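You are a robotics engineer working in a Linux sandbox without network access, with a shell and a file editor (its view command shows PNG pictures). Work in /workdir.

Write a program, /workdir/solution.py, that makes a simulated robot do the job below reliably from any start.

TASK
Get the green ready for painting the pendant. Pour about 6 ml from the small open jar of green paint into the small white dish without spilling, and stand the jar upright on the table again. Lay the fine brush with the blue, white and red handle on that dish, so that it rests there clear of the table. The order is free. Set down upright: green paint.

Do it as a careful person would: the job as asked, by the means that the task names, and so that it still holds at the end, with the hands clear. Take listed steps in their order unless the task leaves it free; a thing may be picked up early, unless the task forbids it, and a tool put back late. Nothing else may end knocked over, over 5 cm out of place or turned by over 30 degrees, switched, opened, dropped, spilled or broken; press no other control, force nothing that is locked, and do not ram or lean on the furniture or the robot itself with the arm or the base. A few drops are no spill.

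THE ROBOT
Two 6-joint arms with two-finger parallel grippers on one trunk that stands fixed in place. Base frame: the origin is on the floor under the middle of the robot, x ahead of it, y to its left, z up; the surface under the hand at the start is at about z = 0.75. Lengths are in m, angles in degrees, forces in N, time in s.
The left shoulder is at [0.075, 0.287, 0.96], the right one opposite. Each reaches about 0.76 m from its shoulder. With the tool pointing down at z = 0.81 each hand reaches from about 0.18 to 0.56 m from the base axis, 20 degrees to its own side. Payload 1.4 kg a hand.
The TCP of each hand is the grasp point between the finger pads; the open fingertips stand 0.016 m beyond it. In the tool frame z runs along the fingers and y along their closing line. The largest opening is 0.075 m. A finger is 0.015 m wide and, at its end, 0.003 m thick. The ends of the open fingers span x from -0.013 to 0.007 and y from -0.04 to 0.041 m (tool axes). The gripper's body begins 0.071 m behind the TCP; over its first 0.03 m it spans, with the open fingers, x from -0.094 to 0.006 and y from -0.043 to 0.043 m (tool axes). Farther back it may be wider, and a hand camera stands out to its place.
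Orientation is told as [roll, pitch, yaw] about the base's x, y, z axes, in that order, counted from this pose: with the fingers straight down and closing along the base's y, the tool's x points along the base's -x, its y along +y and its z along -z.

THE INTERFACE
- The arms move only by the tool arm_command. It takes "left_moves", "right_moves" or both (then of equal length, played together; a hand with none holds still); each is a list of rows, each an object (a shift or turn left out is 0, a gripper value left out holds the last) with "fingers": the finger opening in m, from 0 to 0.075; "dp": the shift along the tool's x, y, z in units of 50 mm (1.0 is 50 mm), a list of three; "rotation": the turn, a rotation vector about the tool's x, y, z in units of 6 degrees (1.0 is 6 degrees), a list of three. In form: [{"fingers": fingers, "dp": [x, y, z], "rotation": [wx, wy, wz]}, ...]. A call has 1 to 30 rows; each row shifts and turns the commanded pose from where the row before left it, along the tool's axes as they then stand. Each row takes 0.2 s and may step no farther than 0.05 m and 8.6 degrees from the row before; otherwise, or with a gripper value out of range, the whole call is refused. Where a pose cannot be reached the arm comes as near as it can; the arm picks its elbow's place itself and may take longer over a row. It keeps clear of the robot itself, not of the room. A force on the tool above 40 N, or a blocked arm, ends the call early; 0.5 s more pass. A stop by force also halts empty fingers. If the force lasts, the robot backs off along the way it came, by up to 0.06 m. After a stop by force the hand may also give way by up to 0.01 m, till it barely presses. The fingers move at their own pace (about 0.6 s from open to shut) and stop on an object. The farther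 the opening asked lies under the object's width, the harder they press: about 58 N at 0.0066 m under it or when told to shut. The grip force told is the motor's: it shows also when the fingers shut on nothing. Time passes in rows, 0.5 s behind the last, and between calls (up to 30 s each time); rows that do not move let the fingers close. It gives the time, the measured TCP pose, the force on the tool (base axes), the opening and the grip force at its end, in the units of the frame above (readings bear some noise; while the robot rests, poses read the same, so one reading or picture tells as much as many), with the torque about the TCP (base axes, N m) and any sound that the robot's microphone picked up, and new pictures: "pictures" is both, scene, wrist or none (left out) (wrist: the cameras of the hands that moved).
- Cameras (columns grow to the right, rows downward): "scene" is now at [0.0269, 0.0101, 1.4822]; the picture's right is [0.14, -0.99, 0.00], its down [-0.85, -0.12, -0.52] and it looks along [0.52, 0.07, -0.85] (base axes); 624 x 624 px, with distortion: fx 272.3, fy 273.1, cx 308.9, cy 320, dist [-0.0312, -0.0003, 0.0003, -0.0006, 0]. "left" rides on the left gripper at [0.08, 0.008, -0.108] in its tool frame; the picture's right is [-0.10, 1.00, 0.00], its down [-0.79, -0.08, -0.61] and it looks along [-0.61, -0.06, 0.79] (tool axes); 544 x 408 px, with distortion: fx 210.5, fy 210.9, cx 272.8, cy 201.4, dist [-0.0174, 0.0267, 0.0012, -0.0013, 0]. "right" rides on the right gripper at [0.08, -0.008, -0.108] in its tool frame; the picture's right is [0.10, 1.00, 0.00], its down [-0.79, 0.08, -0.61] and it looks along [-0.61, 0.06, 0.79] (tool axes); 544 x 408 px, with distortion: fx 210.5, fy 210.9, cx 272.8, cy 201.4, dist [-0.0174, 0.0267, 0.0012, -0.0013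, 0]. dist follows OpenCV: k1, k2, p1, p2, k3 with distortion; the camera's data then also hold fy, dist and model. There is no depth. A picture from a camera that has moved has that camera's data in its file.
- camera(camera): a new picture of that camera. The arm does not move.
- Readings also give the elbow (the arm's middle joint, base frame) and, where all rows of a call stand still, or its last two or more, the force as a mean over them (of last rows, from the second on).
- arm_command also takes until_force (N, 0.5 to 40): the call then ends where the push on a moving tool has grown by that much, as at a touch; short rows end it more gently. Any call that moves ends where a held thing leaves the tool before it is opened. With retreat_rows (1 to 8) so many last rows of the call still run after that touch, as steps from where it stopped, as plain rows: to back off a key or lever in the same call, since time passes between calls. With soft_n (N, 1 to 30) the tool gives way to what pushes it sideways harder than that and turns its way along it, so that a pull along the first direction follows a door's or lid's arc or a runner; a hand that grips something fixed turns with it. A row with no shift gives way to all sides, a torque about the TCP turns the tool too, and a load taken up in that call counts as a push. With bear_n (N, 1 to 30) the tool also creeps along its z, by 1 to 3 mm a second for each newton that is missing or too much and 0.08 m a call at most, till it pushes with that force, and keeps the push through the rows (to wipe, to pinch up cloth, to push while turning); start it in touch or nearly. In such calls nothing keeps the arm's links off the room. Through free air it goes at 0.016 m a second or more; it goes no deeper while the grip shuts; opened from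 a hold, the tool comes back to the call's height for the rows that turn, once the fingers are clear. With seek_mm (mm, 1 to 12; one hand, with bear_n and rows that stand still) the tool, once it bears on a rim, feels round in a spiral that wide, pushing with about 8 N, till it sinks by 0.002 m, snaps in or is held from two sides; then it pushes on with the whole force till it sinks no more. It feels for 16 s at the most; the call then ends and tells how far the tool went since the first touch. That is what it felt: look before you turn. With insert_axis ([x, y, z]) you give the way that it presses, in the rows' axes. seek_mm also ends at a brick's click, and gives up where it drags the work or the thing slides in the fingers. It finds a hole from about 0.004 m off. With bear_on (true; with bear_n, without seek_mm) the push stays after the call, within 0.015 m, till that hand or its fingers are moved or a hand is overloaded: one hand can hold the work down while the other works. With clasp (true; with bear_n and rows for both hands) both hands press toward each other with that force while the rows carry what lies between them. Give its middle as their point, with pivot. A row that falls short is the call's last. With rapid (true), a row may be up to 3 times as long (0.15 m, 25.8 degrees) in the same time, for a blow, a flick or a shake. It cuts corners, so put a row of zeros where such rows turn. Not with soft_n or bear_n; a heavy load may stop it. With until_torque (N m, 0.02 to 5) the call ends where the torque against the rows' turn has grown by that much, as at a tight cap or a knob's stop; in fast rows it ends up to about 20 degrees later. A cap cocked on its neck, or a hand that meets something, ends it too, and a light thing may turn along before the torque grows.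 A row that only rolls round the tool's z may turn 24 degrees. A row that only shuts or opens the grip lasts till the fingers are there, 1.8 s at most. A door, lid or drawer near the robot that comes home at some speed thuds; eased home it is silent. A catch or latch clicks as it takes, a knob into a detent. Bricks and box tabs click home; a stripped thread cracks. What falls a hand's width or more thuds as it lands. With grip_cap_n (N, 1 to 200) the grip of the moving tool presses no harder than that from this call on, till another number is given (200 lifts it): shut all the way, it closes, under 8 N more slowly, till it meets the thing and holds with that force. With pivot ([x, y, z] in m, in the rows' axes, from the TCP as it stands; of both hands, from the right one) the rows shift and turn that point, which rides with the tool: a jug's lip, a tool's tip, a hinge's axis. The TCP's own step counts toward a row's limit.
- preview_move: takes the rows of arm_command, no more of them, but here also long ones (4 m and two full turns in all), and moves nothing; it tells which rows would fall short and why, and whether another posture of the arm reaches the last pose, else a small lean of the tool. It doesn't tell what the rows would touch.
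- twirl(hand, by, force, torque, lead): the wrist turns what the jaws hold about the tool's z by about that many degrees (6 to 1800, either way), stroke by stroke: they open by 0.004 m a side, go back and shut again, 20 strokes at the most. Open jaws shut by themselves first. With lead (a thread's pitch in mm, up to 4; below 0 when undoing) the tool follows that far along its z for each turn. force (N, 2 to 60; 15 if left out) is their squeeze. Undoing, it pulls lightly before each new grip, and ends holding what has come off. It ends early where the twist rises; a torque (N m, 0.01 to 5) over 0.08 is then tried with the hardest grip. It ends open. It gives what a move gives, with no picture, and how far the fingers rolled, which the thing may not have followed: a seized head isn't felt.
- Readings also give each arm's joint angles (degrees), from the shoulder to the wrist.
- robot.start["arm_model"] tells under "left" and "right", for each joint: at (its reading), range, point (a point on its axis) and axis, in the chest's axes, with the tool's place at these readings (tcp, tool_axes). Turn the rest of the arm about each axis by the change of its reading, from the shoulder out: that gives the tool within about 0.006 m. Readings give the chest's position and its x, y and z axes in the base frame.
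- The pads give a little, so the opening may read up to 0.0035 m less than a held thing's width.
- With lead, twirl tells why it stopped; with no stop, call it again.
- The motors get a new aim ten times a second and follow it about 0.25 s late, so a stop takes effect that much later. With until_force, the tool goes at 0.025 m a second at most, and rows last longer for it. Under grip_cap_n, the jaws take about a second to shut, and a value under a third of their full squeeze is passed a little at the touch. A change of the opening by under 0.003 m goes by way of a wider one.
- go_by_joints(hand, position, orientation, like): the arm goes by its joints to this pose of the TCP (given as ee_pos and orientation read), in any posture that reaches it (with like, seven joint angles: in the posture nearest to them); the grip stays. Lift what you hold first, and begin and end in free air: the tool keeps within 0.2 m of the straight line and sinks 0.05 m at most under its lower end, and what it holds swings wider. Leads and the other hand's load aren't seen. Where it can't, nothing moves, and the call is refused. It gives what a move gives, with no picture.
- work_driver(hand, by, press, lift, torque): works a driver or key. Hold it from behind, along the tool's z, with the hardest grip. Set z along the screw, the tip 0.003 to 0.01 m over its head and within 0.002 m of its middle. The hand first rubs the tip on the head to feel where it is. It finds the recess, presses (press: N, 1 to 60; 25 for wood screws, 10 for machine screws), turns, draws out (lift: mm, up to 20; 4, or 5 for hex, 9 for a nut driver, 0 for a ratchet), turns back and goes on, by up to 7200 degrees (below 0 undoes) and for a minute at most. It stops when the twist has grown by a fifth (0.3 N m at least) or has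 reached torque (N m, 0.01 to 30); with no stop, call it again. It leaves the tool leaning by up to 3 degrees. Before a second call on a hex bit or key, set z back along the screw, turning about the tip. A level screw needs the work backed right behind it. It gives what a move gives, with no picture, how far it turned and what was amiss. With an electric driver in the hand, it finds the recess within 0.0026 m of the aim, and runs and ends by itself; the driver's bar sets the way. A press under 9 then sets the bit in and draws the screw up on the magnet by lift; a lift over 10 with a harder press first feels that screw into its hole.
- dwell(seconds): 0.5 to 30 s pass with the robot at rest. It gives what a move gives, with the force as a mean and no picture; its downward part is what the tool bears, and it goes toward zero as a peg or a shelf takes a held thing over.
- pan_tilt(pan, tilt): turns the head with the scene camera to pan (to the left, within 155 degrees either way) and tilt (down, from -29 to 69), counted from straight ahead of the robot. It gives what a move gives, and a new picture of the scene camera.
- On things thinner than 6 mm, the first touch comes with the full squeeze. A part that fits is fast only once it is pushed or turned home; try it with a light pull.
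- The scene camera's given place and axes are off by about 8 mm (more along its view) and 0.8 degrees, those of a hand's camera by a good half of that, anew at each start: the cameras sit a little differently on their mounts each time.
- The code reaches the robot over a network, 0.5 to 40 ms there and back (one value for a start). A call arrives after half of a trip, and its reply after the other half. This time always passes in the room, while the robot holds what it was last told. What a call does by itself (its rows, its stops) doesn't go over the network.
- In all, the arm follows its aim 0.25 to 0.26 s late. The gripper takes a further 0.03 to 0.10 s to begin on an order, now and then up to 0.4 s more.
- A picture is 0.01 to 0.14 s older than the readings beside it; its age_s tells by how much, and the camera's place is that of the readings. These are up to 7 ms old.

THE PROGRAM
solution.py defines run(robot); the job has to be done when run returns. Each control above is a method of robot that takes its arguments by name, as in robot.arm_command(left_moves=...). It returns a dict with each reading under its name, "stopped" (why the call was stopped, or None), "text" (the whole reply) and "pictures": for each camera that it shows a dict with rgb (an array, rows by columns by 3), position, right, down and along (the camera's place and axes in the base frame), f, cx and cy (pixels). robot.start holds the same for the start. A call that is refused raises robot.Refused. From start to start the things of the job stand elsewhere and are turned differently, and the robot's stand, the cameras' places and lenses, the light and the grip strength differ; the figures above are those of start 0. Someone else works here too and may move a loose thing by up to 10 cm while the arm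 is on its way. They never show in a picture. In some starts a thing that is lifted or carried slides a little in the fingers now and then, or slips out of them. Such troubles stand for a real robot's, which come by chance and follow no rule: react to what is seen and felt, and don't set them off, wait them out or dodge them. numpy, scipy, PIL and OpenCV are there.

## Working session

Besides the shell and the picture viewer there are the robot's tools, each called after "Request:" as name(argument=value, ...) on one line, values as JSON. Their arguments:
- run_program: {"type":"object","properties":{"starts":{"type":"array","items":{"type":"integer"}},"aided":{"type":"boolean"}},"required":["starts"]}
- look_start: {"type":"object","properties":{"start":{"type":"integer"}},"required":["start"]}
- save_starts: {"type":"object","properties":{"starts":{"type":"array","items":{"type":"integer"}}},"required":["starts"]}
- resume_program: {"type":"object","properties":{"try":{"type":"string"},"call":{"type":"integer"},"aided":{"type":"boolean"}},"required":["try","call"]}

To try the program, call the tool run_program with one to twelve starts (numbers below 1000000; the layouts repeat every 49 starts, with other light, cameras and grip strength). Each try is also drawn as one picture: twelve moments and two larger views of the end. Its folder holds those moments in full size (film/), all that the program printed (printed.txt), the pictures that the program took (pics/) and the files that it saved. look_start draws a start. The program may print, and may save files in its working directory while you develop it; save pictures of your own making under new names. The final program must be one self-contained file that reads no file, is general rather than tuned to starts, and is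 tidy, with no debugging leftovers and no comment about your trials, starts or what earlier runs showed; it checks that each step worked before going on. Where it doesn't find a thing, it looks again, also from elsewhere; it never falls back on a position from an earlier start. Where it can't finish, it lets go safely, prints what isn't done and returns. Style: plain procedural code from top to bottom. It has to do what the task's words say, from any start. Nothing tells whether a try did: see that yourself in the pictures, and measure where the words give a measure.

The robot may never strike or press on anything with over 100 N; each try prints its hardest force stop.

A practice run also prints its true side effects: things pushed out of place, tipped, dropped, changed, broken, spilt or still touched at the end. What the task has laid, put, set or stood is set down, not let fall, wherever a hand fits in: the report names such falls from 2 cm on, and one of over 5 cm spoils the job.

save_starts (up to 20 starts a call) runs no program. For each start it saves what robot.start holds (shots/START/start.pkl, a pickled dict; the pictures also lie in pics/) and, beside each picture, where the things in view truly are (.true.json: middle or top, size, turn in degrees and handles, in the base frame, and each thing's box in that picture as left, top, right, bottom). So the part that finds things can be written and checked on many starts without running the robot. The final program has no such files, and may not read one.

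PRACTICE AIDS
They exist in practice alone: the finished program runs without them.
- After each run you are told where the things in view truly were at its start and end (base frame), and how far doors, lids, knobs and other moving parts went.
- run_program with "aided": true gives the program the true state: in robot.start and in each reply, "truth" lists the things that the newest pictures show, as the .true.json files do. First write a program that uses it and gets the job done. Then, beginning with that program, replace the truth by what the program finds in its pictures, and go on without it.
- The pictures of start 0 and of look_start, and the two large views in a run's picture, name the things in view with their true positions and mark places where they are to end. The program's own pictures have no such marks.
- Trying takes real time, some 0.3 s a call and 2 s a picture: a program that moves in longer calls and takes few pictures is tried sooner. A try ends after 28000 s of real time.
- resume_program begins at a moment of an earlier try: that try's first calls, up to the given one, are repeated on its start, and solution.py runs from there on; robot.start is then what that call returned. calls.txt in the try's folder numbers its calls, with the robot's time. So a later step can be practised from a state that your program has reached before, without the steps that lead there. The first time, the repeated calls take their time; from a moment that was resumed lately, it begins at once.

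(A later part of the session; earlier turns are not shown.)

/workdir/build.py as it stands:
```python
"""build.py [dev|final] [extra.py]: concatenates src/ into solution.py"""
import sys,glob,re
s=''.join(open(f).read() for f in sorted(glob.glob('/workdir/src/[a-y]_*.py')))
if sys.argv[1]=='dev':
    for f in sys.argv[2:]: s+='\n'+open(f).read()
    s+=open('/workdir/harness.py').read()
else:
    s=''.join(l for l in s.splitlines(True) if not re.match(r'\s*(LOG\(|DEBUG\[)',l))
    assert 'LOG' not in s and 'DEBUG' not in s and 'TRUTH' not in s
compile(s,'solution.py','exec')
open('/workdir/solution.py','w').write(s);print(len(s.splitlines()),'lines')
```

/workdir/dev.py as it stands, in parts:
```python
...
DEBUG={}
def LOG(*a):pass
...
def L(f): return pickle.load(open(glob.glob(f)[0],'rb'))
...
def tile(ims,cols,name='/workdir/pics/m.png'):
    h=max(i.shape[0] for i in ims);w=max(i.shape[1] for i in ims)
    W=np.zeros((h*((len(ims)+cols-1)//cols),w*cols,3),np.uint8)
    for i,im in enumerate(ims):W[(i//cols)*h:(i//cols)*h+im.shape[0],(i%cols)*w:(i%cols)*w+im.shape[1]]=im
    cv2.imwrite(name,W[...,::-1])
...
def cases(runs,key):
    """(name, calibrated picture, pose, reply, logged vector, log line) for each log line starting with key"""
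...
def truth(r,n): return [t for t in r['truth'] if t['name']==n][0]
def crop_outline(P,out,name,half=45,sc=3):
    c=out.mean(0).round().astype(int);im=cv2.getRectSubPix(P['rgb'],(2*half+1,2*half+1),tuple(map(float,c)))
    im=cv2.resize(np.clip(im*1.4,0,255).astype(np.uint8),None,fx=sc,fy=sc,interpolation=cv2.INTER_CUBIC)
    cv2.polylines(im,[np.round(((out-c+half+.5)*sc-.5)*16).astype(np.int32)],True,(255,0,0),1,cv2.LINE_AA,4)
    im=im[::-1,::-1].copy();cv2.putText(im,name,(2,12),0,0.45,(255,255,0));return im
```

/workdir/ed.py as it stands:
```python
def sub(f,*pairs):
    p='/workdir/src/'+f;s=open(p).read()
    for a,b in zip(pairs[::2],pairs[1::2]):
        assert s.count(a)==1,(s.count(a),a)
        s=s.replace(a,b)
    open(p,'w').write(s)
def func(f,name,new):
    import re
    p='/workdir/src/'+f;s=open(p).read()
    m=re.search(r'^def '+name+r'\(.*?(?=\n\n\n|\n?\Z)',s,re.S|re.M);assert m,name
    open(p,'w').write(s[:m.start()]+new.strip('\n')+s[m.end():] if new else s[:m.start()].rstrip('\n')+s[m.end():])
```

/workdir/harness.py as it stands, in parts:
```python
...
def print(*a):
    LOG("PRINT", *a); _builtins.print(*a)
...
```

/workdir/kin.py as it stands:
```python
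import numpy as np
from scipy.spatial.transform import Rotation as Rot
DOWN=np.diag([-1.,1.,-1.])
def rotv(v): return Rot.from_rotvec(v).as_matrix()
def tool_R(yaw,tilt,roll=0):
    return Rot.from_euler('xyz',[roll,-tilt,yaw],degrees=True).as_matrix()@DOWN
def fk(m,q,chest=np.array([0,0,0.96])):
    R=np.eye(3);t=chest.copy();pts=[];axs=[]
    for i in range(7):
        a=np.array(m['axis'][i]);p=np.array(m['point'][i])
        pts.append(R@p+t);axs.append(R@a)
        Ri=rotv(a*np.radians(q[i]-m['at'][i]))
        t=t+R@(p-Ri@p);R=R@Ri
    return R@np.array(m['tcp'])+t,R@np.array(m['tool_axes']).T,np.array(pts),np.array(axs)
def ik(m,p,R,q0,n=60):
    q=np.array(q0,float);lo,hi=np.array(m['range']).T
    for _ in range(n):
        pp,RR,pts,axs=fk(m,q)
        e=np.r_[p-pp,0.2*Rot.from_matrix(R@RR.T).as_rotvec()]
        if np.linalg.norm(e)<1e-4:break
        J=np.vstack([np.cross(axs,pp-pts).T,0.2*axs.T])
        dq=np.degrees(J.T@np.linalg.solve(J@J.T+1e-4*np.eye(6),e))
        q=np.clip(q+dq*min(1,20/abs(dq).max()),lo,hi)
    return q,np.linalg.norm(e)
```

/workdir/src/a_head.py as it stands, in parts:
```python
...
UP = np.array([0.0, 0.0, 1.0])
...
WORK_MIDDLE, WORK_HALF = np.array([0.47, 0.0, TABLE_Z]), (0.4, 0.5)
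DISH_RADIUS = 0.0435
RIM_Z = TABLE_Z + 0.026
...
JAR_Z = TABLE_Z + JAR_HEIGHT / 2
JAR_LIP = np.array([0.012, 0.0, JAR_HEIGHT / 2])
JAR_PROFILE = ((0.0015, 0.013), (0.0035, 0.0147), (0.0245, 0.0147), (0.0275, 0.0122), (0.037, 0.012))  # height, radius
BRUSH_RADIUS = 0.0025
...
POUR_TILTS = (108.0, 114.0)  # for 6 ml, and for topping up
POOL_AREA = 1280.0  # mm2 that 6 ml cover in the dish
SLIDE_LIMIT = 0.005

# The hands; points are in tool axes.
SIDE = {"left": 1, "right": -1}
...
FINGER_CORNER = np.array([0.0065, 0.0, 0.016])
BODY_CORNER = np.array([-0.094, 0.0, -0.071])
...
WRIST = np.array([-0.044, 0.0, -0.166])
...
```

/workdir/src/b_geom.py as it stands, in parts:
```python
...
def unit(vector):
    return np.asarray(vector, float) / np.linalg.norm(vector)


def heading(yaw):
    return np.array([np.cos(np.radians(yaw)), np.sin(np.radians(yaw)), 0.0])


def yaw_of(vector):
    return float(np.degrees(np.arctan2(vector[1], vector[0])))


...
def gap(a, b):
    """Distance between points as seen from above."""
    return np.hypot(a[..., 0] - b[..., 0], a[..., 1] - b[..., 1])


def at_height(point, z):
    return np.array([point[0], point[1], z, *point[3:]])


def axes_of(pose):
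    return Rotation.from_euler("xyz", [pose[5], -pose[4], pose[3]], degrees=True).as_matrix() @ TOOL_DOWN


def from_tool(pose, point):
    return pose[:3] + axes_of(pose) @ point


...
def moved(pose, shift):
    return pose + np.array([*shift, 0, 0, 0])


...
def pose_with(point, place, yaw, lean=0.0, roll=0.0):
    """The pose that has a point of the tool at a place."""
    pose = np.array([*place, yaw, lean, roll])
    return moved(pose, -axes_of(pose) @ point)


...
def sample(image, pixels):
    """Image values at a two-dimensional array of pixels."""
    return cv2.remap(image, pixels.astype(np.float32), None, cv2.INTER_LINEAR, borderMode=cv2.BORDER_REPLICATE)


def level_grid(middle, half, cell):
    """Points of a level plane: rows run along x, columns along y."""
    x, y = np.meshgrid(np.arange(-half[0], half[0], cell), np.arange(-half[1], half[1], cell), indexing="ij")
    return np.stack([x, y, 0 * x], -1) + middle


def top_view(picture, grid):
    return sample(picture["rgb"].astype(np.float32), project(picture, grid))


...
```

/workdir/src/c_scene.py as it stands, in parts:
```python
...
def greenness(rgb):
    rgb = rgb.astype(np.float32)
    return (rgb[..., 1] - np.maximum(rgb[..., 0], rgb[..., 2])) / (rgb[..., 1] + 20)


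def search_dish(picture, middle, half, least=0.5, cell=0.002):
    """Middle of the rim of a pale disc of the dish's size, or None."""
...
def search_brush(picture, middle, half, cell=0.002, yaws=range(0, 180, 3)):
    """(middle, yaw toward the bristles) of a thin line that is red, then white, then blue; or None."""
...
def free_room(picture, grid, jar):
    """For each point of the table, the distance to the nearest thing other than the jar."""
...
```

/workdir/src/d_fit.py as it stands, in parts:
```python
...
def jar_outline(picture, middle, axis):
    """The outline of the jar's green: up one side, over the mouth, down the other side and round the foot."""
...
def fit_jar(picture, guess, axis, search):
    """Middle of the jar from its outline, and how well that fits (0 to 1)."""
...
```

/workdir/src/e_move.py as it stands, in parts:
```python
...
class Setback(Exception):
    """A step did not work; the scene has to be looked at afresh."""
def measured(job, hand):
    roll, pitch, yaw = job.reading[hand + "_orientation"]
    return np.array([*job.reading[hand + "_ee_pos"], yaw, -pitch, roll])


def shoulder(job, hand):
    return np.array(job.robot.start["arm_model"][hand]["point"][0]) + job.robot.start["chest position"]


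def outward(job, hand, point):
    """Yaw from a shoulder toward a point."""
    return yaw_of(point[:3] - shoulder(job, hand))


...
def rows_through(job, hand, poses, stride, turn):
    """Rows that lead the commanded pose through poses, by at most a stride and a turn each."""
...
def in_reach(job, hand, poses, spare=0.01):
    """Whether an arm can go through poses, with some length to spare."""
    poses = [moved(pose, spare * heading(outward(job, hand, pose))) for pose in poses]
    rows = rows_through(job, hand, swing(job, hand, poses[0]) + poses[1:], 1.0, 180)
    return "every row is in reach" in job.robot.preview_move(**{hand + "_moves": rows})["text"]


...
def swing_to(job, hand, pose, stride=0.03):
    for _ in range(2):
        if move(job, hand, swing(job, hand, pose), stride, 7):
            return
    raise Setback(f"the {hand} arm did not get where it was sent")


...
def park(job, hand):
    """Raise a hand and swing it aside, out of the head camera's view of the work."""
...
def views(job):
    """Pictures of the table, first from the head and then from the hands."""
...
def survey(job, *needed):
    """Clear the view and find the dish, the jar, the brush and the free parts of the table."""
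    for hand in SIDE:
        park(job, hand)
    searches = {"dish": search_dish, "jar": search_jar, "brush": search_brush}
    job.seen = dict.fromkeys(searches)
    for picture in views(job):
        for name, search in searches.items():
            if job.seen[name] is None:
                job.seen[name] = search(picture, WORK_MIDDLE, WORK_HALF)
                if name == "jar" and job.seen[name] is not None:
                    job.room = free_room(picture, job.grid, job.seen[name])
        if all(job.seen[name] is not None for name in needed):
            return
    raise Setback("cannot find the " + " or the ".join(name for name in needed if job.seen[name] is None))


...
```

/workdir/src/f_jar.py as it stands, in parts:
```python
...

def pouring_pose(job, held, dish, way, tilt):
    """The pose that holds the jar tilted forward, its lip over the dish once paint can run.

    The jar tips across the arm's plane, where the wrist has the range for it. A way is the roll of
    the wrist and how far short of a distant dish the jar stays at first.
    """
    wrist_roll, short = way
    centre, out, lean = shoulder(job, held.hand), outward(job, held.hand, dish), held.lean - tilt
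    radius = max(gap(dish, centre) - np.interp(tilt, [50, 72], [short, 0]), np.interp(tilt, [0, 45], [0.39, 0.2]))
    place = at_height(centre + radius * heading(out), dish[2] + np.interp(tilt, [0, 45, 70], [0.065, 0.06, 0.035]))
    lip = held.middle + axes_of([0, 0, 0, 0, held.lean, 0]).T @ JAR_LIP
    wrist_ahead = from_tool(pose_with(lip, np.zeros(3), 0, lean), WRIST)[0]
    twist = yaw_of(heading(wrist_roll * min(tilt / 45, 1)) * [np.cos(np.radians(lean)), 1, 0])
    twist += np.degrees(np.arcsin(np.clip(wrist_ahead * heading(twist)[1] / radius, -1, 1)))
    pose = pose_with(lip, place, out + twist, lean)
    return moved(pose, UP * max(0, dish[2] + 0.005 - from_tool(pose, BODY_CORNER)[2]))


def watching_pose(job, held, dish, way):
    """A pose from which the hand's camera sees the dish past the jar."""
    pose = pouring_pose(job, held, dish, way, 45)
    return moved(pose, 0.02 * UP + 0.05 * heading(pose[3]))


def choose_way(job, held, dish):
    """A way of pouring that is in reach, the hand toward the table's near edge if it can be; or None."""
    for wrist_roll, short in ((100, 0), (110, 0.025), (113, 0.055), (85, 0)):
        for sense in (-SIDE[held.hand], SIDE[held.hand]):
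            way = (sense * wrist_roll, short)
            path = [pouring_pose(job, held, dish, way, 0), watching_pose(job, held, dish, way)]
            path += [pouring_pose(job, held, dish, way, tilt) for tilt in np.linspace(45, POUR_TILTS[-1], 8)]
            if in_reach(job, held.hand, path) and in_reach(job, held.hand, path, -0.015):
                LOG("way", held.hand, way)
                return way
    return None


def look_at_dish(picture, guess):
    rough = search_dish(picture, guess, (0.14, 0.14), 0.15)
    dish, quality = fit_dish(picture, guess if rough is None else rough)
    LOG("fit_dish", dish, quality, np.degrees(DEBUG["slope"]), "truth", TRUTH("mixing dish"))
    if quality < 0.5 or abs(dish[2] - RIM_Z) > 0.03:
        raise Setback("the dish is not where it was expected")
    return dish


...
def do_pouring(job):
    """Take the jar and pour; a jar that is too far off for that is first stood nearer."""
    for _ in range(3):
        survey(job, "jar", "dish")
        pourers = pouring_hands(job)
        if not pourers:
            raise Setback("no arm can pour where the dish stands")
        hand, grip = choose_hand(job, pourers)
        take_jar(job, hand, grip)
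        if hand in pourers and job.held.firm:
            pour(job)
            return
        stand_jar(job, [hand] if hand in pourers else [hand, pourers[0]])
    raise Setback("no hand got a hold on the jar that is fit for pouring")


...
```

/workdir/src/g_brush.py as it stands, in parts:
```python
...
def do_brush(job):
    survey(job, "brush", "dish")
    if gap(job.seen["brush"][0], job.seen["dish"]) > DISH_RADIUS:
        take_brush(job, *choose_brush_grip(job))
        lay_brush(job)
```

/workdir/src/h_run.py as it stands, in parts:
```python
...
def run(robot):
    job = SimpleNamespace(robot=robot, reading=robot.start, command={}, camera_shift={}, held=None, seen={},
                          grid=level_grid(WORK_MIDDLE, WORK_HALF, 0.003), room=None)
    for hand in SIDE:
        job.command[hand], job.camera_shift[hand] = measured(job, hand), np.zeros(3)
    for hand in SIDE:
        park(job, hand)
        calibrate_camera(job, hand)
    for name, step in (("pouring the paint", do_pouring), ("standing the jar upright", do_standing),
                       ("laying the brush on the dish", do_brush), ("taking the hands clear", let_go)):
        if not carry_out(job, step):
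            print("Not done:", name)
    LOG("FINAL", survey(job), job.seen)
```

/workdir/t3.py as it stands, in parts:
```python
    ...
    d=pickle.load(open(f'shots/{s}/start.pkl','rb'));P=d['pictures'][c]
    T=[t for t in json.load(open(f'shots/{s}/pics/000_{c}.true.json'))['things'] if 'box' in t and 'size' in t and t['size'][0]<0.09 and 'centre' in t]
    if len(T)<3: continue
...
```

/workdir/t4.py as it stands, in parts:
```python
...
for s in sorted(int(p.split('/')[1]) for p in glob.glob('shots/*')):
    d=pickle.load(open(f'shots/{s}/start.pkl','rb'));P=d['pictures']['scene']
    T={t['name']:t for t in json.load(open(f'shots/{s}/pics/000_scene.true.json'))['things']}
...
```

View /workdir/pics/m.png

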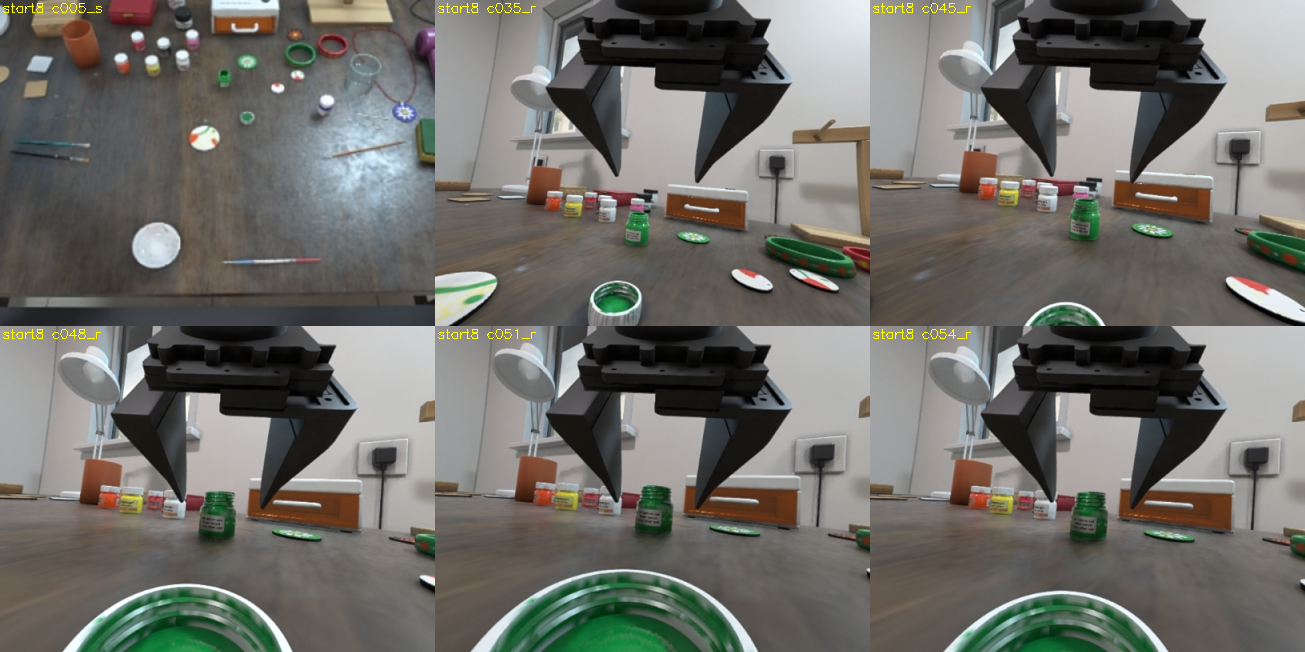

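```bash
cd /workdir && cat > t11.py <<'EOF'
exec(open('dev.py').read())
import kin
m=L('shots/8/start.pkl')['arm_model']['right']
for name,P,pose,r,v,l in cases('022_start8','fit_jar'):
    h=r['hand'];q=r[h+'_joint angles'];S=np.array([0.06,0.3*SIDE[h],0])
    p=kin.fk(m,q)[0]
    print(name,h[0],np.array(q)[[0,1,3,4]],'r %.1f z %.1f lean %.1f'%(gap(pose,S)*1000,pose[2]*1000,pose[4]),'fk r %.1f'%(gap(p,S)*1000),'jar r %.1f z %.1f'%(gap(v,S)*1000,v[2]*1000),'depth %.1f'%((from_tool(pose,FINGER_CORNER)-v)@heading(pose[3])*1000),'h %.1f'%((from_tool(pose,FINGER_CORNER)-v)[2]*1000+18.5),l.split(']')[1].split()[0])
ims=[]
for f in sorted(glob.glob('runs/022_start9/c*.pkl'))[2:7]:
    r=L(f);P=list(r['pictures'].values())[0];o=jar_outline(P,np.array([0.679,-0.05,0.768]),UP)
    ims.append(crop_outline(P,o*0+o.mean(0),f[-14:],24,6))
tile(ims,5)
EOF
python t11.py | head -30
```

```text
022_8#35 r [ 23.8  47.3  87.2 -16.3] r 622.0 z 857.9 lean 61.8 fk r 621.7 jar r 712.7 z 787.2 depth -79.5 h 75.9 0.8311
022_8#45 r [25.2 61.6 62.5 -3.4] r 672.6 z 836.9 lean 59.2 fk r 672.8 jar r 714.9 z 784.3 depth -31.9 h 57.3 0.7846
022_8#48 r [25.3 77.2 39.1  4.4] r 708.0 z 803.7 lean 59.3 fk r 707.8 jar r 722.0 z 781.8 depth -3.6 h 26.6 0.6678
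022_8#51 r [25.4 80.9 32.4  7.6] r 713.2 z 798.7 lean 59.1 fk r 713.0 jar r 725.4 z 781.6 depth -1.8 h 21.8 0.658
022_8#54 r [25.4 83.9 25.2 11.5] r 718.1 z 804.7 lean 59.4 fk r 718.1 jar r 730.7 z 782.2 depth -2.2 h 27.3 0.656
022_8#60 r [25.4 85.5 23.9 11.7] r 717.1 z 793.7 lean 58.9 fk r 717.2 jar r 733.2 z 782.2 depth -5.8 h 16.2 0.6771
022_8#95 r [ 24.2  47.7  84.3 -10.5] r 619.4 z 855.5 lean 58.5 fk r 619.3 jar r 712.6 z 787.4 depth -82.6 h 72.7 0.8444
022_8#105 r [25.7 64.4 56.3  3.9] r 672.5 z 828.6 lean 55.5 fk r 672.1 jar r 716.6 z 783.8 depth -34.7 h 48.9 0.7419
022_8#110 r [25.6 83.6 24.7 16. ] r 707.3 z 797.5 lean 55.6 fk r 707.5 jar r 732.3 z 785.6 depth -15.6 h 16.0 0.7595
022_8#123 r [25.3 84.6 25.  16.1] r 703.2 z 784.0 lean 54.4 fk r 703.2 jar r 730.3 z 782.8 depth -17.9 h 5.1 0.7094
022_8#137 r [24.7 83.7 25.9 16.9] r 700.1 z 785.3 lean 53.5 fk r 700.3 jar r 728.3 z 783.8 depth -19.2 h 5.3 0.6309
022_8#152 r [24.7 81.3 27.7 17.2] r 700.1 z 799.4 lean 53.8 fk r 700.0 jar r 726.6 z 783.4 depth -17.3 h 19.8 0.6733
022_8#187 r [ 23.9  47.1  85.  -10.7] r 617.3 z 856.8 lean 58.6 fk r 617.5 jar r 711.1 z 788.2 depth -83.3 h 73.2 0.8375
022_8#197 r [25.6 63.2 58.1  2.8] r 670.4 z 831.5 lean 55.8 fk r 670.4 jar r 715.0 z 784.3 depth -35.0 h 51.3 0.7593
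022_8#201 r [25.4 82.3 26.9 14.8] r 707.1 z 800.3 lean 55.9 fk r 707.3 jar r 727.1 z 782.1 depth -10.4 h 22.3 0.7627
022_8#212 r [25.3 84.8 25.7 14.8] r 704.0 z 779.3 lean 54.6 fk r 704.1 jar r 728.3 z 782.4 depth -15.0 h 0.8 0.6912
022_8#225 r [25.1 83.1 27.1 15.7] r 701.5 z 786.9 lean 54.1 fk r 701.6 jar r 727.2 z 783.3 depth -16.5 h 7.5 0.6857
022_8#238 r [24.9 82.4 27.1 16.6] r 700.8 z 792.1 lean 53.9 fk r 700.9 jar r 727.8 z 783.6 depth -17.9 h 12.3 0.6537
022_8#273 r [ 24.   47.6  83.8 -10.4] r 621.6 z 859.4 lean 59.0 fk r 621.7 jar r 712.9 z 787.5 depth -80.4 h 76.6 0.8353
022_8#283 r [25.5 61.5 62.6 -3.1] r 671.5 z 836.3 lean 59.0 fk r 671.8 jar r 715.8 z 784.2 depth -34.0 h 56.8 0.7598
022_8#286 r [25.4 77.2 38.5  5.3] r 707.8 z 805.6 lean 59.1 fk r 707.5 jar r 722.6 z 781.6 depth -4.4 h 28.7 0.6813
022_8#289 r [25.2 82.2 29.7  9.3] r 714.0 z 798.4 lean 58.8 fk r 714.0 jar r 727.3 z 781.4 depth -3.0 h 21.7 0.664
022_8#294 r [25.1 82.8 27.5 10.7] r 715.7 z 803.0 lean 59.0 fk r 715.8 jar r 727.3 z 781.2 depth -1.3 h 26.5 0.6869
022_8#298 r [24.9 84.8 24.3 12.4] r 716.2 z 797.9 lean 58.6 fk r 715.9 jar r 732.1 z 781.7 depth -5.6 h 20.8 0.6863
022_8#333 r [ 23.5  48.1  84.9 -11.5] r 618.5 z 850.3 lean 58.5 fk r 618.4 jar r 711.1 z 787.6 depth -82.1 h 67.3 0.838
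022_8#343 r [25.1 63.9 57.5  2.8] r 671.4 z 828.2 lean 55.8 fk r 671.4 jar r 714.9 z 783.9 depth -34.0 h 48.4 0.7877
022_8#347 r [25.4 84.6 21.4 14.7] r 719.1 z 815.0 lean 59.4 fk r 719.0 jar r 695.2 z 778.3 depth 34.4 h 41.5 0.05269
022_8#382 r [ 23.7  47.6  84.9 -11.1] r 618.5 z 853.8 lean 58.6 fk r 618.2 jar r 712.1 z 787.8 depth -83.1 h 70.6 0.8367
022_8#392 r [25.4 63.2 59.1  1.8] r 669.7 z 828.6 lean 56.0 fk r 669.1 jar r 714.9 z 784.0 depth -35.6 h 48.8 0.7634
022_8#397 r [25.4 84.6 20.4 14.3] r 723.1 z 823.5 lean 60.7 fk r 723.0 jar r 698.9 z 786.3 depth 35.0 h 42.2 -0.01617
```

View /workdir/pics/m.png

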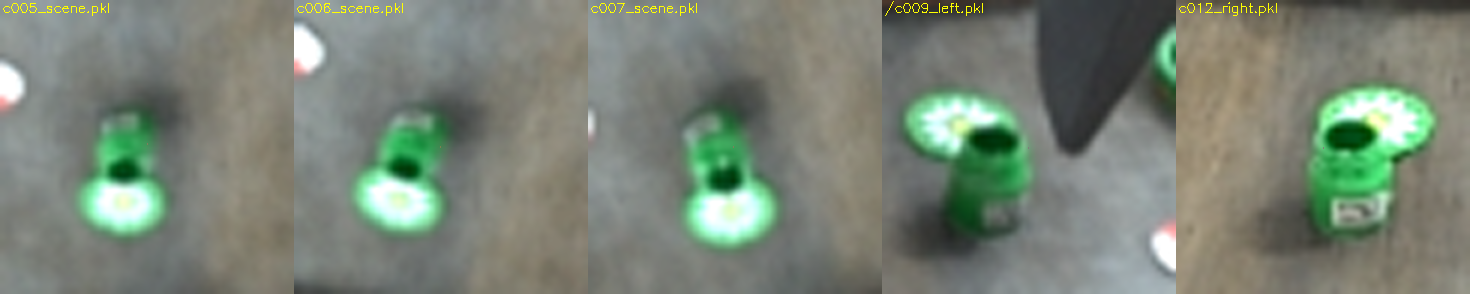

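```bash
cd /workdir
cat > t12.py <<'EOF'
exec(open('dev.py').read())
C=[];cnt={}
for name,P,pose,r,v,l in cases('02[12]_start*','fit_jar'):
    k=name.split('#')[0];cnt[k]=cnt.get(k,0)+1
    if cnt[k]<=3 and k!='021_8': C.append((k,cnt[k],P,fit_jar(P,v,UP,0.012)[0],truth(r,'green paint jar')['centre']))
for prof in eval(sys.argv[1]):
    JAR_PROFILE=tuple((z/1000,r/1000) for z,r in prof);R={1:[],2:[],3:[]}
    for k,c,P,v,T in C:
        m,q=fit_jar(P,v,UP,0.003);s=unit((m-P['position'])*[1,1,0]);R[c].append(((m-T)@s*1000,(m-T)[2]*1000,q*100))
    R={c:np.array(R[c]) for c in R};d=R[3]-R[2]
    print(prof,*[R[c].mean(0) for c in R],'sd32',d.std(0)[:2],'minq',R[3][:,2].min().round())
EOF
python t12.py "[((1.5,13),(3.5,14.7),(24.5,14.7),(27.5,12.2),(37,12)), ((2.5,14),(3.5,14.7),(24.5,14.7),(27.5,12.2),(37,12)), ((3.3,14),(4,14.7),(24.5,14.7),(27.5,12.2),(37,12)), ((4,14),(5,14.7),(24.5,14.7),(27.5,12.2),(37,12)), ((3,14.5),(4,15.2),(24.5,15.2),(27.5,12.6),(37,12.4)),((2,14),(4,15.2),(24.5,15.2),(27.5,12.6),(37,12.4))]"
```

```text
((1.5, 13), (3.5, 14.7), (24.5, 14.7), (27.5, 12.2), (37, 12)) [-7.7  4.3 76.7] [-3.2  2.6 76.6] [ 1.5  1.8 70.1] sd32 [2.5 1.8] minq 55.0
((2.5, 14), (3.5, 14.7), (24.5, 14.7), (27.5, 12.2), (37, 12)) [-7.8  4.3 76.7] [-3.6  2.6 76.8] [ 0.3  1.7 70.4] sd32 [2.4 1.8] minq 55.0
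((3.3, 14), (4, 14.7), (24.5, 14.7), (27.5, 12.2), (37, 12)) [-10.1   5.   76.5] [-5.4  2.8 76.4] [-1.5  1.6 69.3] sd32 [2.4 1.8] minq 54.0
((4, 14), (5, 14.7), (24.5, 14.7), (27.5, 12.2), (37, 12)) [-11.9   5.5  76.3] [-7.   3.  75.7] [-2.5  1.3 67.9] sd32 [1.6 2.2] minq 53.0
((3, 14.5), (4, 15.2), (24.5, 15.2), (27.5, 12.6), (37, 12.4)) [-5.4  3.  76.2] [-1.9  2.  75.4] [ 1.1  1.5 67.4] sd32 [2.6 1.7] minq 53.0
((2, 14), (4, 15.2), (24.5, 15.2), (27.5, 12.6), (37, 12.4)) [-4.   2.6 76.4] [-0.5  1.8 76.1] [ 2.9  1.6 69. ] sd32 [2.6 1.8] minq 54.0
```

```bash
cd /workdir && cat > e1.py <<'EOF'
from ed import *
sub('a_head.py','((0.0015, 0.013), (0.0035, 0.0147), (0.0245, 0.0147), (0.0275, 0.0122), (0.037, 0.012))  # height, radius','((0.0025, 0.0143), (0.004, 0.015), (0.0245, 0.015), (0.0275, 0.0124), (0.037, 0.0122))  # z, radius')
func('c_scene.py','search_jar','''
def jar_likeness(picture, green, place):
    """How much the picture looks like the standing jar at a place: all green, with little green around it."""
    outline = jar_outline(picture, place, UP)
    size = np.ptp(outline, axis=0).mean()
    window = np.mgrid[-25:26, -25:26].T * size / 25 + outline.mean(0)
    inside = np.zeros(window.shape[:2], np.uint8)
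    cv2.fillPoly(inside, [np.round((outline - window[0, 0]) * 25 / size).astype(np.int32)], 1)
    away = cv2.distanceTransform(1 - inside, cv2.DIST_L2, 3)
    inside, around = inside > 0, (away > 2) & (away < 11)
    green, pale = sample(green, window), sample(picture["rgb"], window).min(-1)
    whiteness = np.log((np.percentile(pale[inside], 70) + 15) / (np.median(pale[around]) + 15))
    DEBUG["f"] = np.clip(green[inside] / 0.3, 0, 1).mean(), np.mean(green[around] > 0.15), whiteness
    return np.clip(green[inside] / 0.3, 0, 1).mean() - 1.5 * np.mean(green[around] > 0.15) - max(whiteness, -0.2)


def search_jar(picture, middle, half, dish):
    """Middle of the standing jar, or None; paint in the dish does not count."""
    green = greenness(picture["rgb"])
    grid = level_grid(at_height(middle, JAR_Z), half, 0.003)
    blobs = cv2.GaussianBlur(np.maximum(greenness(top_view(picture, grid)), 0), (0, 0), 3)
    peaks = (blobs > 0.1) & (blobs == ndimage.maximum_filter(blobs, 5)) & (gap(grid, dish) > DISH_RADIUS)
    places = grid[ndimage.binary_dilation(peaks, iterations=2)]
    scores = [jar_likeness(picture, green, place) for place in places]
    DEBUG["jar"] = list(zip(scores, places))
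    LOG("search_jar", *max(DEBUG["jar"], key=lambda e: e[0], default=()))
    return places[np.argmax(scores)] if max(scores, default=0) > 0.55 else None
''')
EOF
python e1.py; cat > t13.py <<'EOF'
exec(open('dev.py').read())
np.set_printoptions(precision=2)
items=[]
for s in range(39):
    T={t['name']:t for c in ['scene','left','right'] for t in json.load(open(f'shots/{s}/pics/000_{c}.true.json'))['things']}
    items.append((f's{s}',L(f'shots/{s}/start.pkl')['pictures']['scene'],T))
for f in sorted(glob.glob('runs/02[1-9]_start*/c*_scene.pkl'))+['runs/022_start9/c009_left.pkl','runs/022_start9/c012_right.pkl']:
    r=L(f)
    if r['truth']: items.append((f[5:].replace('start','').replace('_scene.pkl',''),list(r['pictures'].values())[0],{t['name']:t for t in r['truth']}))
pos=[];neg=[]
for n,P,T in items:
    if 'green paint jar' not in T or T['green paint jar']['tilt']>5: continue
    J=np.array(T['green paint jar']['centre']);t0=time.process_time()
    search_jar(P,WORK_MIDDLE,WORK_HALF,np.array(T['mixing dish']['centre']));t1=time.process_time()-t0
    g=greenness(P['rgb'])
    for lst,c in ((pos,[e for e in DEBUG['jar'] if gap(e[1],J)<0.04]),(neg,[e for e in DEBUG['jar'] if gap(e[1],J)>0.06])):
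        if c:
            s,p=max(c,key=lambda e:e[0]);jar_likeness(P,g,p);lst.append((s,n,np.array(DEBUG['f']),crop_outline(P,jar_outline(P,p,UP),n[:9]+' %.2f'%s,18,4)))
pos.sort(key=lambda e:e[0]);neg.sort(key=lambda e:-e[0])
print(len(items),len(pos),t1,np.median([e[0] for e in pos]))
for a,b in zip(pos[:10],neg[:10]): print('%.2f'%a[0],a[1],a[2],'   |   %.2f'%b[0],b[1],b[2])
tile([e[3] for e in pos[:10]+neg[:10]],10)
EOF
python t13.py
```

```text
98 96 0.05431002300000021 1.0480146417943694
0.59 s9 [ 0.84  0.21 -0.06]    |   0.65 022_9/c012_right.pkl [ 0.52  0.04 -0.19]
0.62 022_9/c012_right.pkl [ 0.88  0.21 -0.04]    |   0.50 s25 [ 0.33  0.02 -0.23]
0.69 022_9/c005 [ 0.84  0.19 -0.13]    |   0.49 s36 [ 0.34  0.03 -0.24]
0.70 022_9/c007 [ 0.84  0.18 -0.12]    |   0.49 s16 [ 0.59  0.2  -0.22]
0.71 022_9/c018 [ 0.85  0.2  -0.16]    |   0.49 s37 [ 0.37  0.05 -0.28]
0.72 022_9/c017 [ 0.81  0.15 -0.12]    |   0.47 s28 [ 0.48  0.09 -0.12]
0.79 022_9/c016 [ 0.87  0.17 -0.18]    |   0.46 s4 [ 0.46  0.13 -0.23]
0.80 022_9/c006 [ 0.84  0.16 -0.21]    |   0.46 022_24/c005 [ 0.45  0.   -0.01]
0.80 s34 [ 0.77  0.   -0.04]    |   0.45 s6 [ 0.36  0.   -0.09]
0.81 021_8/c131 [0.85 0.01 0.02]    |   0.45 s15 [ 0.25  0.   -0.23]
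```

View /workdir/pics/m.png

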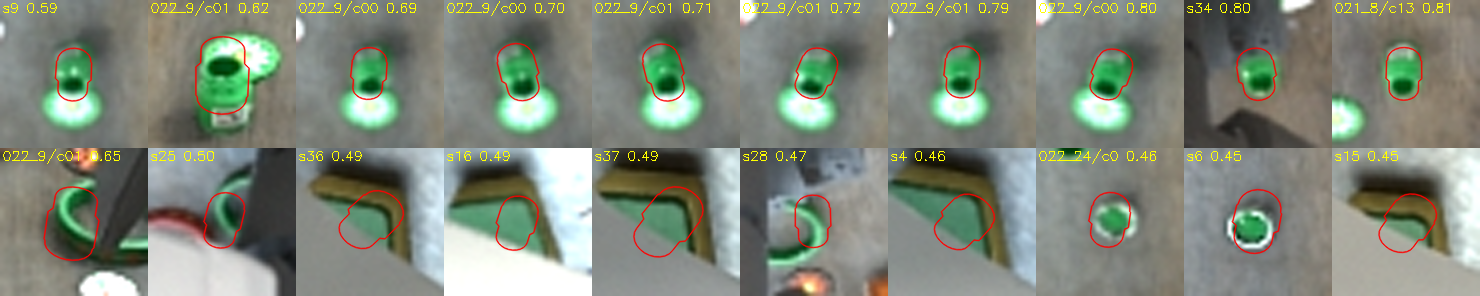

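```bash
cd /workdir && cat > e1.py <<'EOF'
from ed import *
sub('c_scene.py','- 1.5 * np.mean(green[around] > 0.15) - max(whiteness, -0.2)','- 0.8 * np.mean(green[around] > 0.15) - max(whiteness, -0.2) / 2','default=0) > 0.55','default=0) > 0.6')
func('e_move.py','survey','''
def survey(job, needed):
    """Clear the view and find the dish, the jar, the brush and the free parts of the table."""
    for hand in SIDE:
        park(job, hand)
    seen = job.seen = dict.fromkeys(("dish", "jar", "brush"))
    for picture in views(job):
        if seen["dish"] is None:
            seen["dish"] = search_dish(picture, WORK_MIDDLE, WORK_HALF)
        if seen["dish"] is None:
            continue
        if needed == "brush":
            seen["brush"] = search_brush(picture, WORK_MIDDLE, WORK_HALF)
        else:
            seen["jar"] = search_jar(picture, WORK_MIDDLE, WORK_HALF, seen["dish"])
        if seen["jar"] is not None:
            job.room = free_room(picture, job.grid, seen["jar"])
        if seen[needed] is not None:
            return
    raise Setback("cannot find the " + ("dish" if seen["dish"] is None else needed))
''')
import re
for f in ('f_jar.py','g_brush.py'):
    s=open('src/'+f).read().replace('"jar", "dish")','"jar")').replace('"brush", "dish")','"brush")');open('src/'+f,'w').write(s)
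sub('h_run.py','survey(job), job.seen','survey(job, "jar"), survey(job, "brush")')
sub('e_move.py','"""Clear the view and find the dish, the jar, the brush and the free parts of the table."""','"""Clear the view and find the dish, and with it the brush, or the jar and the free parts of the table."""')
EOF
python e1.py; cat > exp/p1.py <<'EOF'
def run(robot):
    job = SimpleNamespace(robot=robot, reading=robot.start, command={}, camera_shift={}, held=None, seen={})
    for hand in SIDE: job.command[hand] = measured(job, hand)
    for hand in SIDE: park(job, hand)
    jar = np.array([0.5, 0, JAR_Z]); hand = "left"
    import re
    for y in (0.0, 0.08, 0.16):
        dish = np.array([0.25, y, RIM_Z])
        held = SimpleNamespace(hand=hand, lean=45, middle=np.array([0.005, 0, 0]))
        swing_to(job, hand, moved(pouring_pose(job, held, dish, (0, 0), 0), 0.02 * UP))
        for x in (0.22, 0.25, 0.28):
            dish = np.array([x, y, RIM_Z])
            for lean in (36, 44, 52):
                held.lean = lean; o = []
                for roll in (-100, -70, -45, -25, 0, 25, 45, 70, 100):
                    way = (roll, 0)
                    path = [pouring_pose(job, held, dish, way, t) for t in (0, 22)] + [watching_pose(job, held, dish, way)]
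                    path += [pouring_pose(job, held, dish, way, tilt) for tilt in np.linspace(45, 114, 6)]
                    t = robot.preview_move(left_moves=rows_through(job, hand, path, 1.0, 180))["text"]
                    m = re.search(r"short: row ([\d, ]+) \(row \d+: (.*?);", t)
                    o.append("%-9s" % ("ok" if not m else m[1].replace(", ", "")[:7] + ("B" if "body" in m[2] else m[2][0] + m[2][6])))
                LOG("MAP", x, y, lean, *o)
EOF
python build.py dev exp/p1.py
```

```text
1049 lines
```

Request:
run_program(starts=[28], aided=true)

```text
start 28: the program ran to its end; ended at 12 s after 248 calls; force stops 0; side effects: none; picture: runs/023_start28/film.png
truly, at the start (base frame, m): green paint jar middle [0.627, -0.052, 0.768], turned 79.0 degrees; mixing dish middle [0.247, 0.086, 0.763], turned -127.0 degrees; work table top [0.715, 0.0, 0.75], turned -90.0 degrees; fine paint brush middle [0.295, -0.157, 0.753], turned 107.0 degrees; half-painted pendant middle [0.5, -0.001, 0.751], turned -90.0 degrees; flat paint brush middle [0.455, 0.335, 0.754], turned -98.0 degrees; wooden liner brush middle [0.465, -0.345, 0.753], turned 103.0 degrees; green paint jar lid middle [0.552, -0.097, 0.755], turned -90.0 degrees; resin brush middle [0.488, 0.335, 0.753], turned -94.0 degrees; blue paint jar lid middle [0.575, -0.275, 0.785], turned -80.0 degrees; blue paint jar middle [0.575, -0.275, 0.768], turned -80.0 degrees; cotton bud middle [0.535, -0.36, 0.752], turned 70.0 degrees; cotton bud middle [0.558, -0.385, 0.752], turned 81.0 degrees; red and white earring middle [0.647, -0.174, 0.751], turned 122.0 degrees
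truly, at the end (base frame, m): green paint jar middle [0.627, -0.052, 0.768], turned 79.0 degrees; mixing dish middle [0.247, 0.086, 0.763], turned -127.0 degrees; work table top [0.715, 0.0, 0.75], turned -90.0 degrees; fine paint brush middle [0.295, -0.157, 0.753], turned 107.0 degrees; half-painted pendant middle [0.5, -0.001, 0.751], turned -90.0 degrees; green paint jar lid middle [0.552, -0.097, 0.755], turned -90.0 degrees; sponge middle [0.48, -0.5, 0.766]; wooden liner brush middle [0.465, -0.345, 0.753], turned 103.0 degrees; flat paint brush middle [0.455, 0.335, 0.754], turned -98.0 degrees; resin brush middle [0.488, 0.335, 0.753], turned -94.0 degrees; cotton bud middle [0.535, -0.36, 0.752], turned 70.0 degrees; cotton bud middle [0.558, -0.385, 0.752], turned 81.0 degrees; necklace middle [0.572, -0.462, 0.752], turned -90.0 degrees; blue paint jar lid middle [0.575, -0.275, 0.785], turned -80.0 degrees; yellow paint jar lid middle [0.705, 0.128, 0.785], turned -68.0 degrees; yellow paint jar middle [0.705, 0.128, 0.768], turned -68.0 degrees
truly, parts that move: banding wheel turns from 0 (shut) to 360 (open) degrees: -0 at the start, -0 to -0 on the way, -0 at the end; hair dryer switch slides from 0 (shut) to 24 (open) mm: -0 at the start, -0 to -0 on the way, -0 at the end
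```

```bash
cd /workdir && echo "-100, -70, -45, -25, 0, 25, 45, 70, 100"; grep MAP runs/023_start28/log.txt | awk '{$1="";print}' | column -t
```

```text
-100, -70, -45, -25, 0, 25, 45, 70, 100bash: column: command not found
```

```bash
cd /workdir && grep MAP runs/023_start28/log.txt | awk '{$1="";print}'
```

```text
 0.22 0 36 3456789B 3456789B 2345678B 2345678B 256789B 2789B 2B ok ok
 0.22 0 44 1345678B 1345678B 1234567B 1235678B 1245678B 1234567B 1234567B 1234567B 1234567B
 0.22 0 52 1234678B 1234567B 1234567B 1235678B 1234567B 1234567B 1234567B 1234567B 1234567B
 0.25 0 36 56789B 56789B 56789B 789j4 6789j4 789j4 ok ok ok
 0.25 0 44 56789B 56789B 56789B 789j4 789j4 789j4 ok 2345678B 2345678B
 0.25 0 52 6789B 6789B 6789B 89j4 789j4 2345678B 2345678B 2345678B 2345678B
 0.28 0 36 6789B 6789B 89B 6789j4 6789j4 6789j4 ok ok ok
 0.28 0 44 789B 6789B 89B 789j4 789j4 789j4 ok ok ok
 0.28 0 52 789B 789B 9B 89j4 789j4 89j4 23B 2345678B 2345678B
 0.22 0.08 36 3456789B 3456789B 3456789B 56789B 789j4 ok ok ok ok
 0.22 0.08 44 3456789B 3456789B 3456789B 56789B 589B ok ok ok 2345678B
 0.22 0.08 52 3456789B 3456789B 56789B 456789B 245689B 2345678B 2345678B 2345678B 2345678B
 0.25 0.08 36 56789B 56789B 56789B 89B 789j4 ok ok ok ok
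 0.25 0.08 44 56789B 56789B 6789B 89B 89j4 ok ok ok ok
 0.25 0.08 52 6789B 6789B 6789B 9B 89j4 23B 2345678B 2345678B 2345678B
 0.28 0.08 36 6789B 6789B 89B 89j4 789j4 89j4 ok ok ok
 0.28 0.08 44 789B 789B 9B 89j4 789j4 89j4 ok ok ok
 0.28 0.08 52 789B 789B 9B 9j4 89j4 9j4 ok 2345678B 2345678B
 0.22 0.16 36 3456789B 3456789B 456789B 56789B 89j4 ok 9B 89B 56789B
 0.22 0.16 44 3456789B 3456789B 56789B 456789B 9j4 ok ok 89B 56789B
 0.22 0.16 52 3456789B 3456789B 56789B 456789B 9j4 ok ok 239B 2345678B
 0.25 0.16 36 56789B 56789B 6789B 89B 89j4 ok ok ok ok
 0.25 0.16 44 56789B 56789B 789B 9B 89j4 ok ok ok ok
 0.25 0.16 52 6789B 6789B 789B 9B 9j4 ok ok ok ok
 0.28 0.16 36 6789B 89B 89B 9B 89j4 ok ok ok ok
 0.28 0.16 44 6789B 89B 9B ok 89j4 ok ok ok ok
 0.28 0.16 52 789B 89B 9B ok 9j4 ok ok ok ok
```

```bash
cd /workdir && cat > e1.py <<'EOF'
from ed import *
sub('a_head.py','''SLIDE_LIMIT = 0.005
''','''WATCH_TILT = 50.0  # no paint runs yet
SLIDE_LIMIT = 0.005

# Ways of pouring, the best first: the roll of the left wrist, the tilt at which it begins to roll,
# and how far short of a distant dish the jar stays at first.
WAYS = ((-100, 0, 0), (100, 0, 0), (-110, 0, 0.025), (110, 0, 0.025), (-113, 0, 0.055), (113, 0, 0.055),
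        (-85, 0, 0), (70, 35, 0), (45, 35, 0), (25, 35, 0))
''')
func('f_jar.py','pouring_pose','''
def pouring_pose(job, held, dish, way, tilt):
    """The pose that holds the jar tilted forward, its lip over the dish once paint can run.

    The jar tips across the arm's plane, where the wrist has the range for it.
    """
    roll, roll_from, short = way
    centre, out, lean = shoulder(job, held.hand), outward(job, held.hand, dish), held.lean - tilt
    radius = max(gap(dish, centre) - np.interp(tilt, [50, 72], [short, 0]), np.interp(tilt, [20, 60], [0.39, 0.2]))
    place = at_height(centre + radius * heading(out), dish[2] + np.interp(tilt, [0, 45, 70], [0.065, 0.06, 0.035]))
    lip = held.middle + axes_of([0, 0, 0, 0, held.lean, 0]).T @ JAR_LIP
    wrist_ahead = from_tool(pose_with(lip, np.zeros(3), 0, lean), WRIST)[0]
    roll = np.interp(tilt, [roll_from, 45 + roll_from / 2], [0, SIDE[held.hand] * roll])
    twist = yaw_of(heading(roll) * [np.cos(np.radians(lean)), 1, 0])
    twist += np.degrees(np.arcsin(np.clip(wrist_ahead * heading(twist)[1] / radius, -1, 1)))
    pose = pose_with(lip, place, out + twist, lean)
    return moved(pose, UP * max(0, dish[2] + 0.005 - from_tool(pose, BODY_CORNER)[2]))


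def tilting_path(job, held, dish, way, first, last):
    tilts = np.linspace(first, last, int(abs(last - first) / 10) + 2)
    return [pouring_pose(job, held, dish, way, tilt) for tilt in tilts]
''')
func('f_jar.py','choose_way','''
def choose_way(job, held, dish):
    """The best way of pouring that is in reach, or None."""
    for way in WAYS:
        path = tilting_path(job, held, dish, way, 0, WATCH_TILT) + [watching_pose(job, held, dish, way)]
        path += tilting_path(job, held, dish, way, WATCH_TILT, POUR_TILTS[-1])
        if in_reach(job, held.hand, path) and in_reach(job, held.hand, path, -0.015):
            LOG("way", held.hand, way)
            return way
    return None
''')
sub('f_jar.py','pose = pouring_pose(job, held, dish, way, 45)','pose = pouring_pose(job, held, dish, way, WATCH_TILT)')
EOF
python e1.py; cat > exp/p1.py <<'EOF'
def run(robot):
    job = SimpleNamespace(robot=robot, reading=robot.start, command={}, camera_shift={}, held=None, seen={})
    for hand in SIDE: job.command[hand] = measured(job, hand)
    for hand in SIDE: park(job, hand)
    hand = "left"
    for y in (-0.05, 0.0, 0.06, 0.12, 0.2, 0.28):
        o = []
        for x in (0.22, 0.25, 0.28, 0.32, 0.4, 0.5, 0.54, 0.58):
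            dish = np.array([x, y, RIM_Z]); s = ""
            for lean in (36, 45, 53):
                held = SimpleNamespace(hand=hand, lean=lean, middle=np.array([0.005, 0, 0]))
                w = choose_way(job, held, dish)
                s += str(WAYS.index(w)) if w else "-"
            o.append(s)
        LOG("MAP", "%5.2f" % y, *o)
EOF
python build.py dev exp/p1.py
```

```text
1051 lines
```

Request:
run_program(starts=[28], aided=true)

```text
start 28: the program ran to its end; ended at 9 s after 840 calls; force stops 0; side effects: none; picture: runs/024_start28/film.png
truly, at the start (base frame, m): green paint jar middle [0.627, -0.052, 0.768], turned 79.0 degrees; mixing dish middle [0.247, 0.086, 0.763], turned -127.0 degrees; work table top [0.715, 0.0, 0.75], turned -90.0 degrees; fine paint brush middle [0.295, -0.157, 0.753], turned 107.0 degrees; half-painted pendant middle [0.5, -0.001, 0.751], turned -90.0 degrees; flat paint brush middle [0.455, 0.335, 0.754], turned -98.0 degrees; wooden liner brush middle [0.465, -0.345, 0.753], turned 103.0 degrees; green paint jar lid middle [0.552, -0.097, 0.755], turned -90.0 degrees; resin brush middle [0.488, 0.335, 0.753], turned -94.0 degrees; blue paint jar lid middle [0.575, -0.275, 0.785], turned -80.0 degrees; blue paint jar middle [0.575, -0.275, 0.768], turned -80.0 degrees; cotton bud middle [0.535, -0.36, 0.752], turned 70.0 degrees; cotton bud middle [0.558, -0.385, 0.752], turned 81.0 degrees; red and white earring middle [0.647, -0.174, 0.751], turned 122.0 degrees
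truly, at the end (base frame, m): green paint jar middle [0.627, -0.052, 0.768], turned 79.0 degrees; mixing dish middle [0.247, 0.086, 0.763], turned -127.0 degrees; work table top [0.715, 0.0, 0.75], turned -90.0 degrees; fine paint brush middle [0.295, -0.157, 0.753], turned 107.0 degrees; sponge middle [0.48, -0.5, 0.766]; wooden liner brush middle [0.465, -0.345, 0.753], turned 103.0 degrees; yellow pendant middle [0.53, 0.56, 0.805], turned -90.0 degrees; flat paint brush middle [0.455, 0.335, 0.754], turned -98.0 degrees; banding wheel middle [0.53, 0.56, 0.798], turned to -0.0 degrees (shut 0.0, open 360.0); cotton bud middle [0.535, -0.36, 0.752], turned 70.0 degrees; resin brush middle [0.488, 0.335, 0.753], turned -94.0 degrees; pencil middle [0.43, 0.62, 0.754], turned -86.0 degrees; cotton bud middle [0.558, -0.385, 0.752], turned 81.0 degrees; necklace middle [0.572, -0.462, 0.752], turned -90.0 degrees; banding wheel base middle [0.53, 0.56, 0.768], turned -90.0 degrees; blue paint jar lid middle [0.575, -0.275, 0.785], turned -80.0 degrees
truly, parts that move: banding wheel turns from 0 (shut) to 360 (open) degrees: -0 at the start, -0 to -0 on the way, -0 at the end
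```

```bash
cd /workdir && echo "x:        .22 .25 .28 .32 .4  .5  .54 .58"; grep "MAP\|END\|PRINT" runs/024_start28/log.txt
```

```text
x:        .22 .25 .28 .32 .4  .5  .54 .58
MAP -0.05 --- 1-- 177 117 000 444 --- ---
MAP  0.00 --- 177 177 117 000 222 444 ---
MAP  0.06 --- 177 117 111 000 000 222 44-
MAP  0.12 --9 111 111 111 000 000 000 444
MAP  0.20 -98 887 111 111 000 000 000 222
MAP  0.28 998 998 987 110 000 000 000 222
END calls 840 clock 4.7 real 264.1
```

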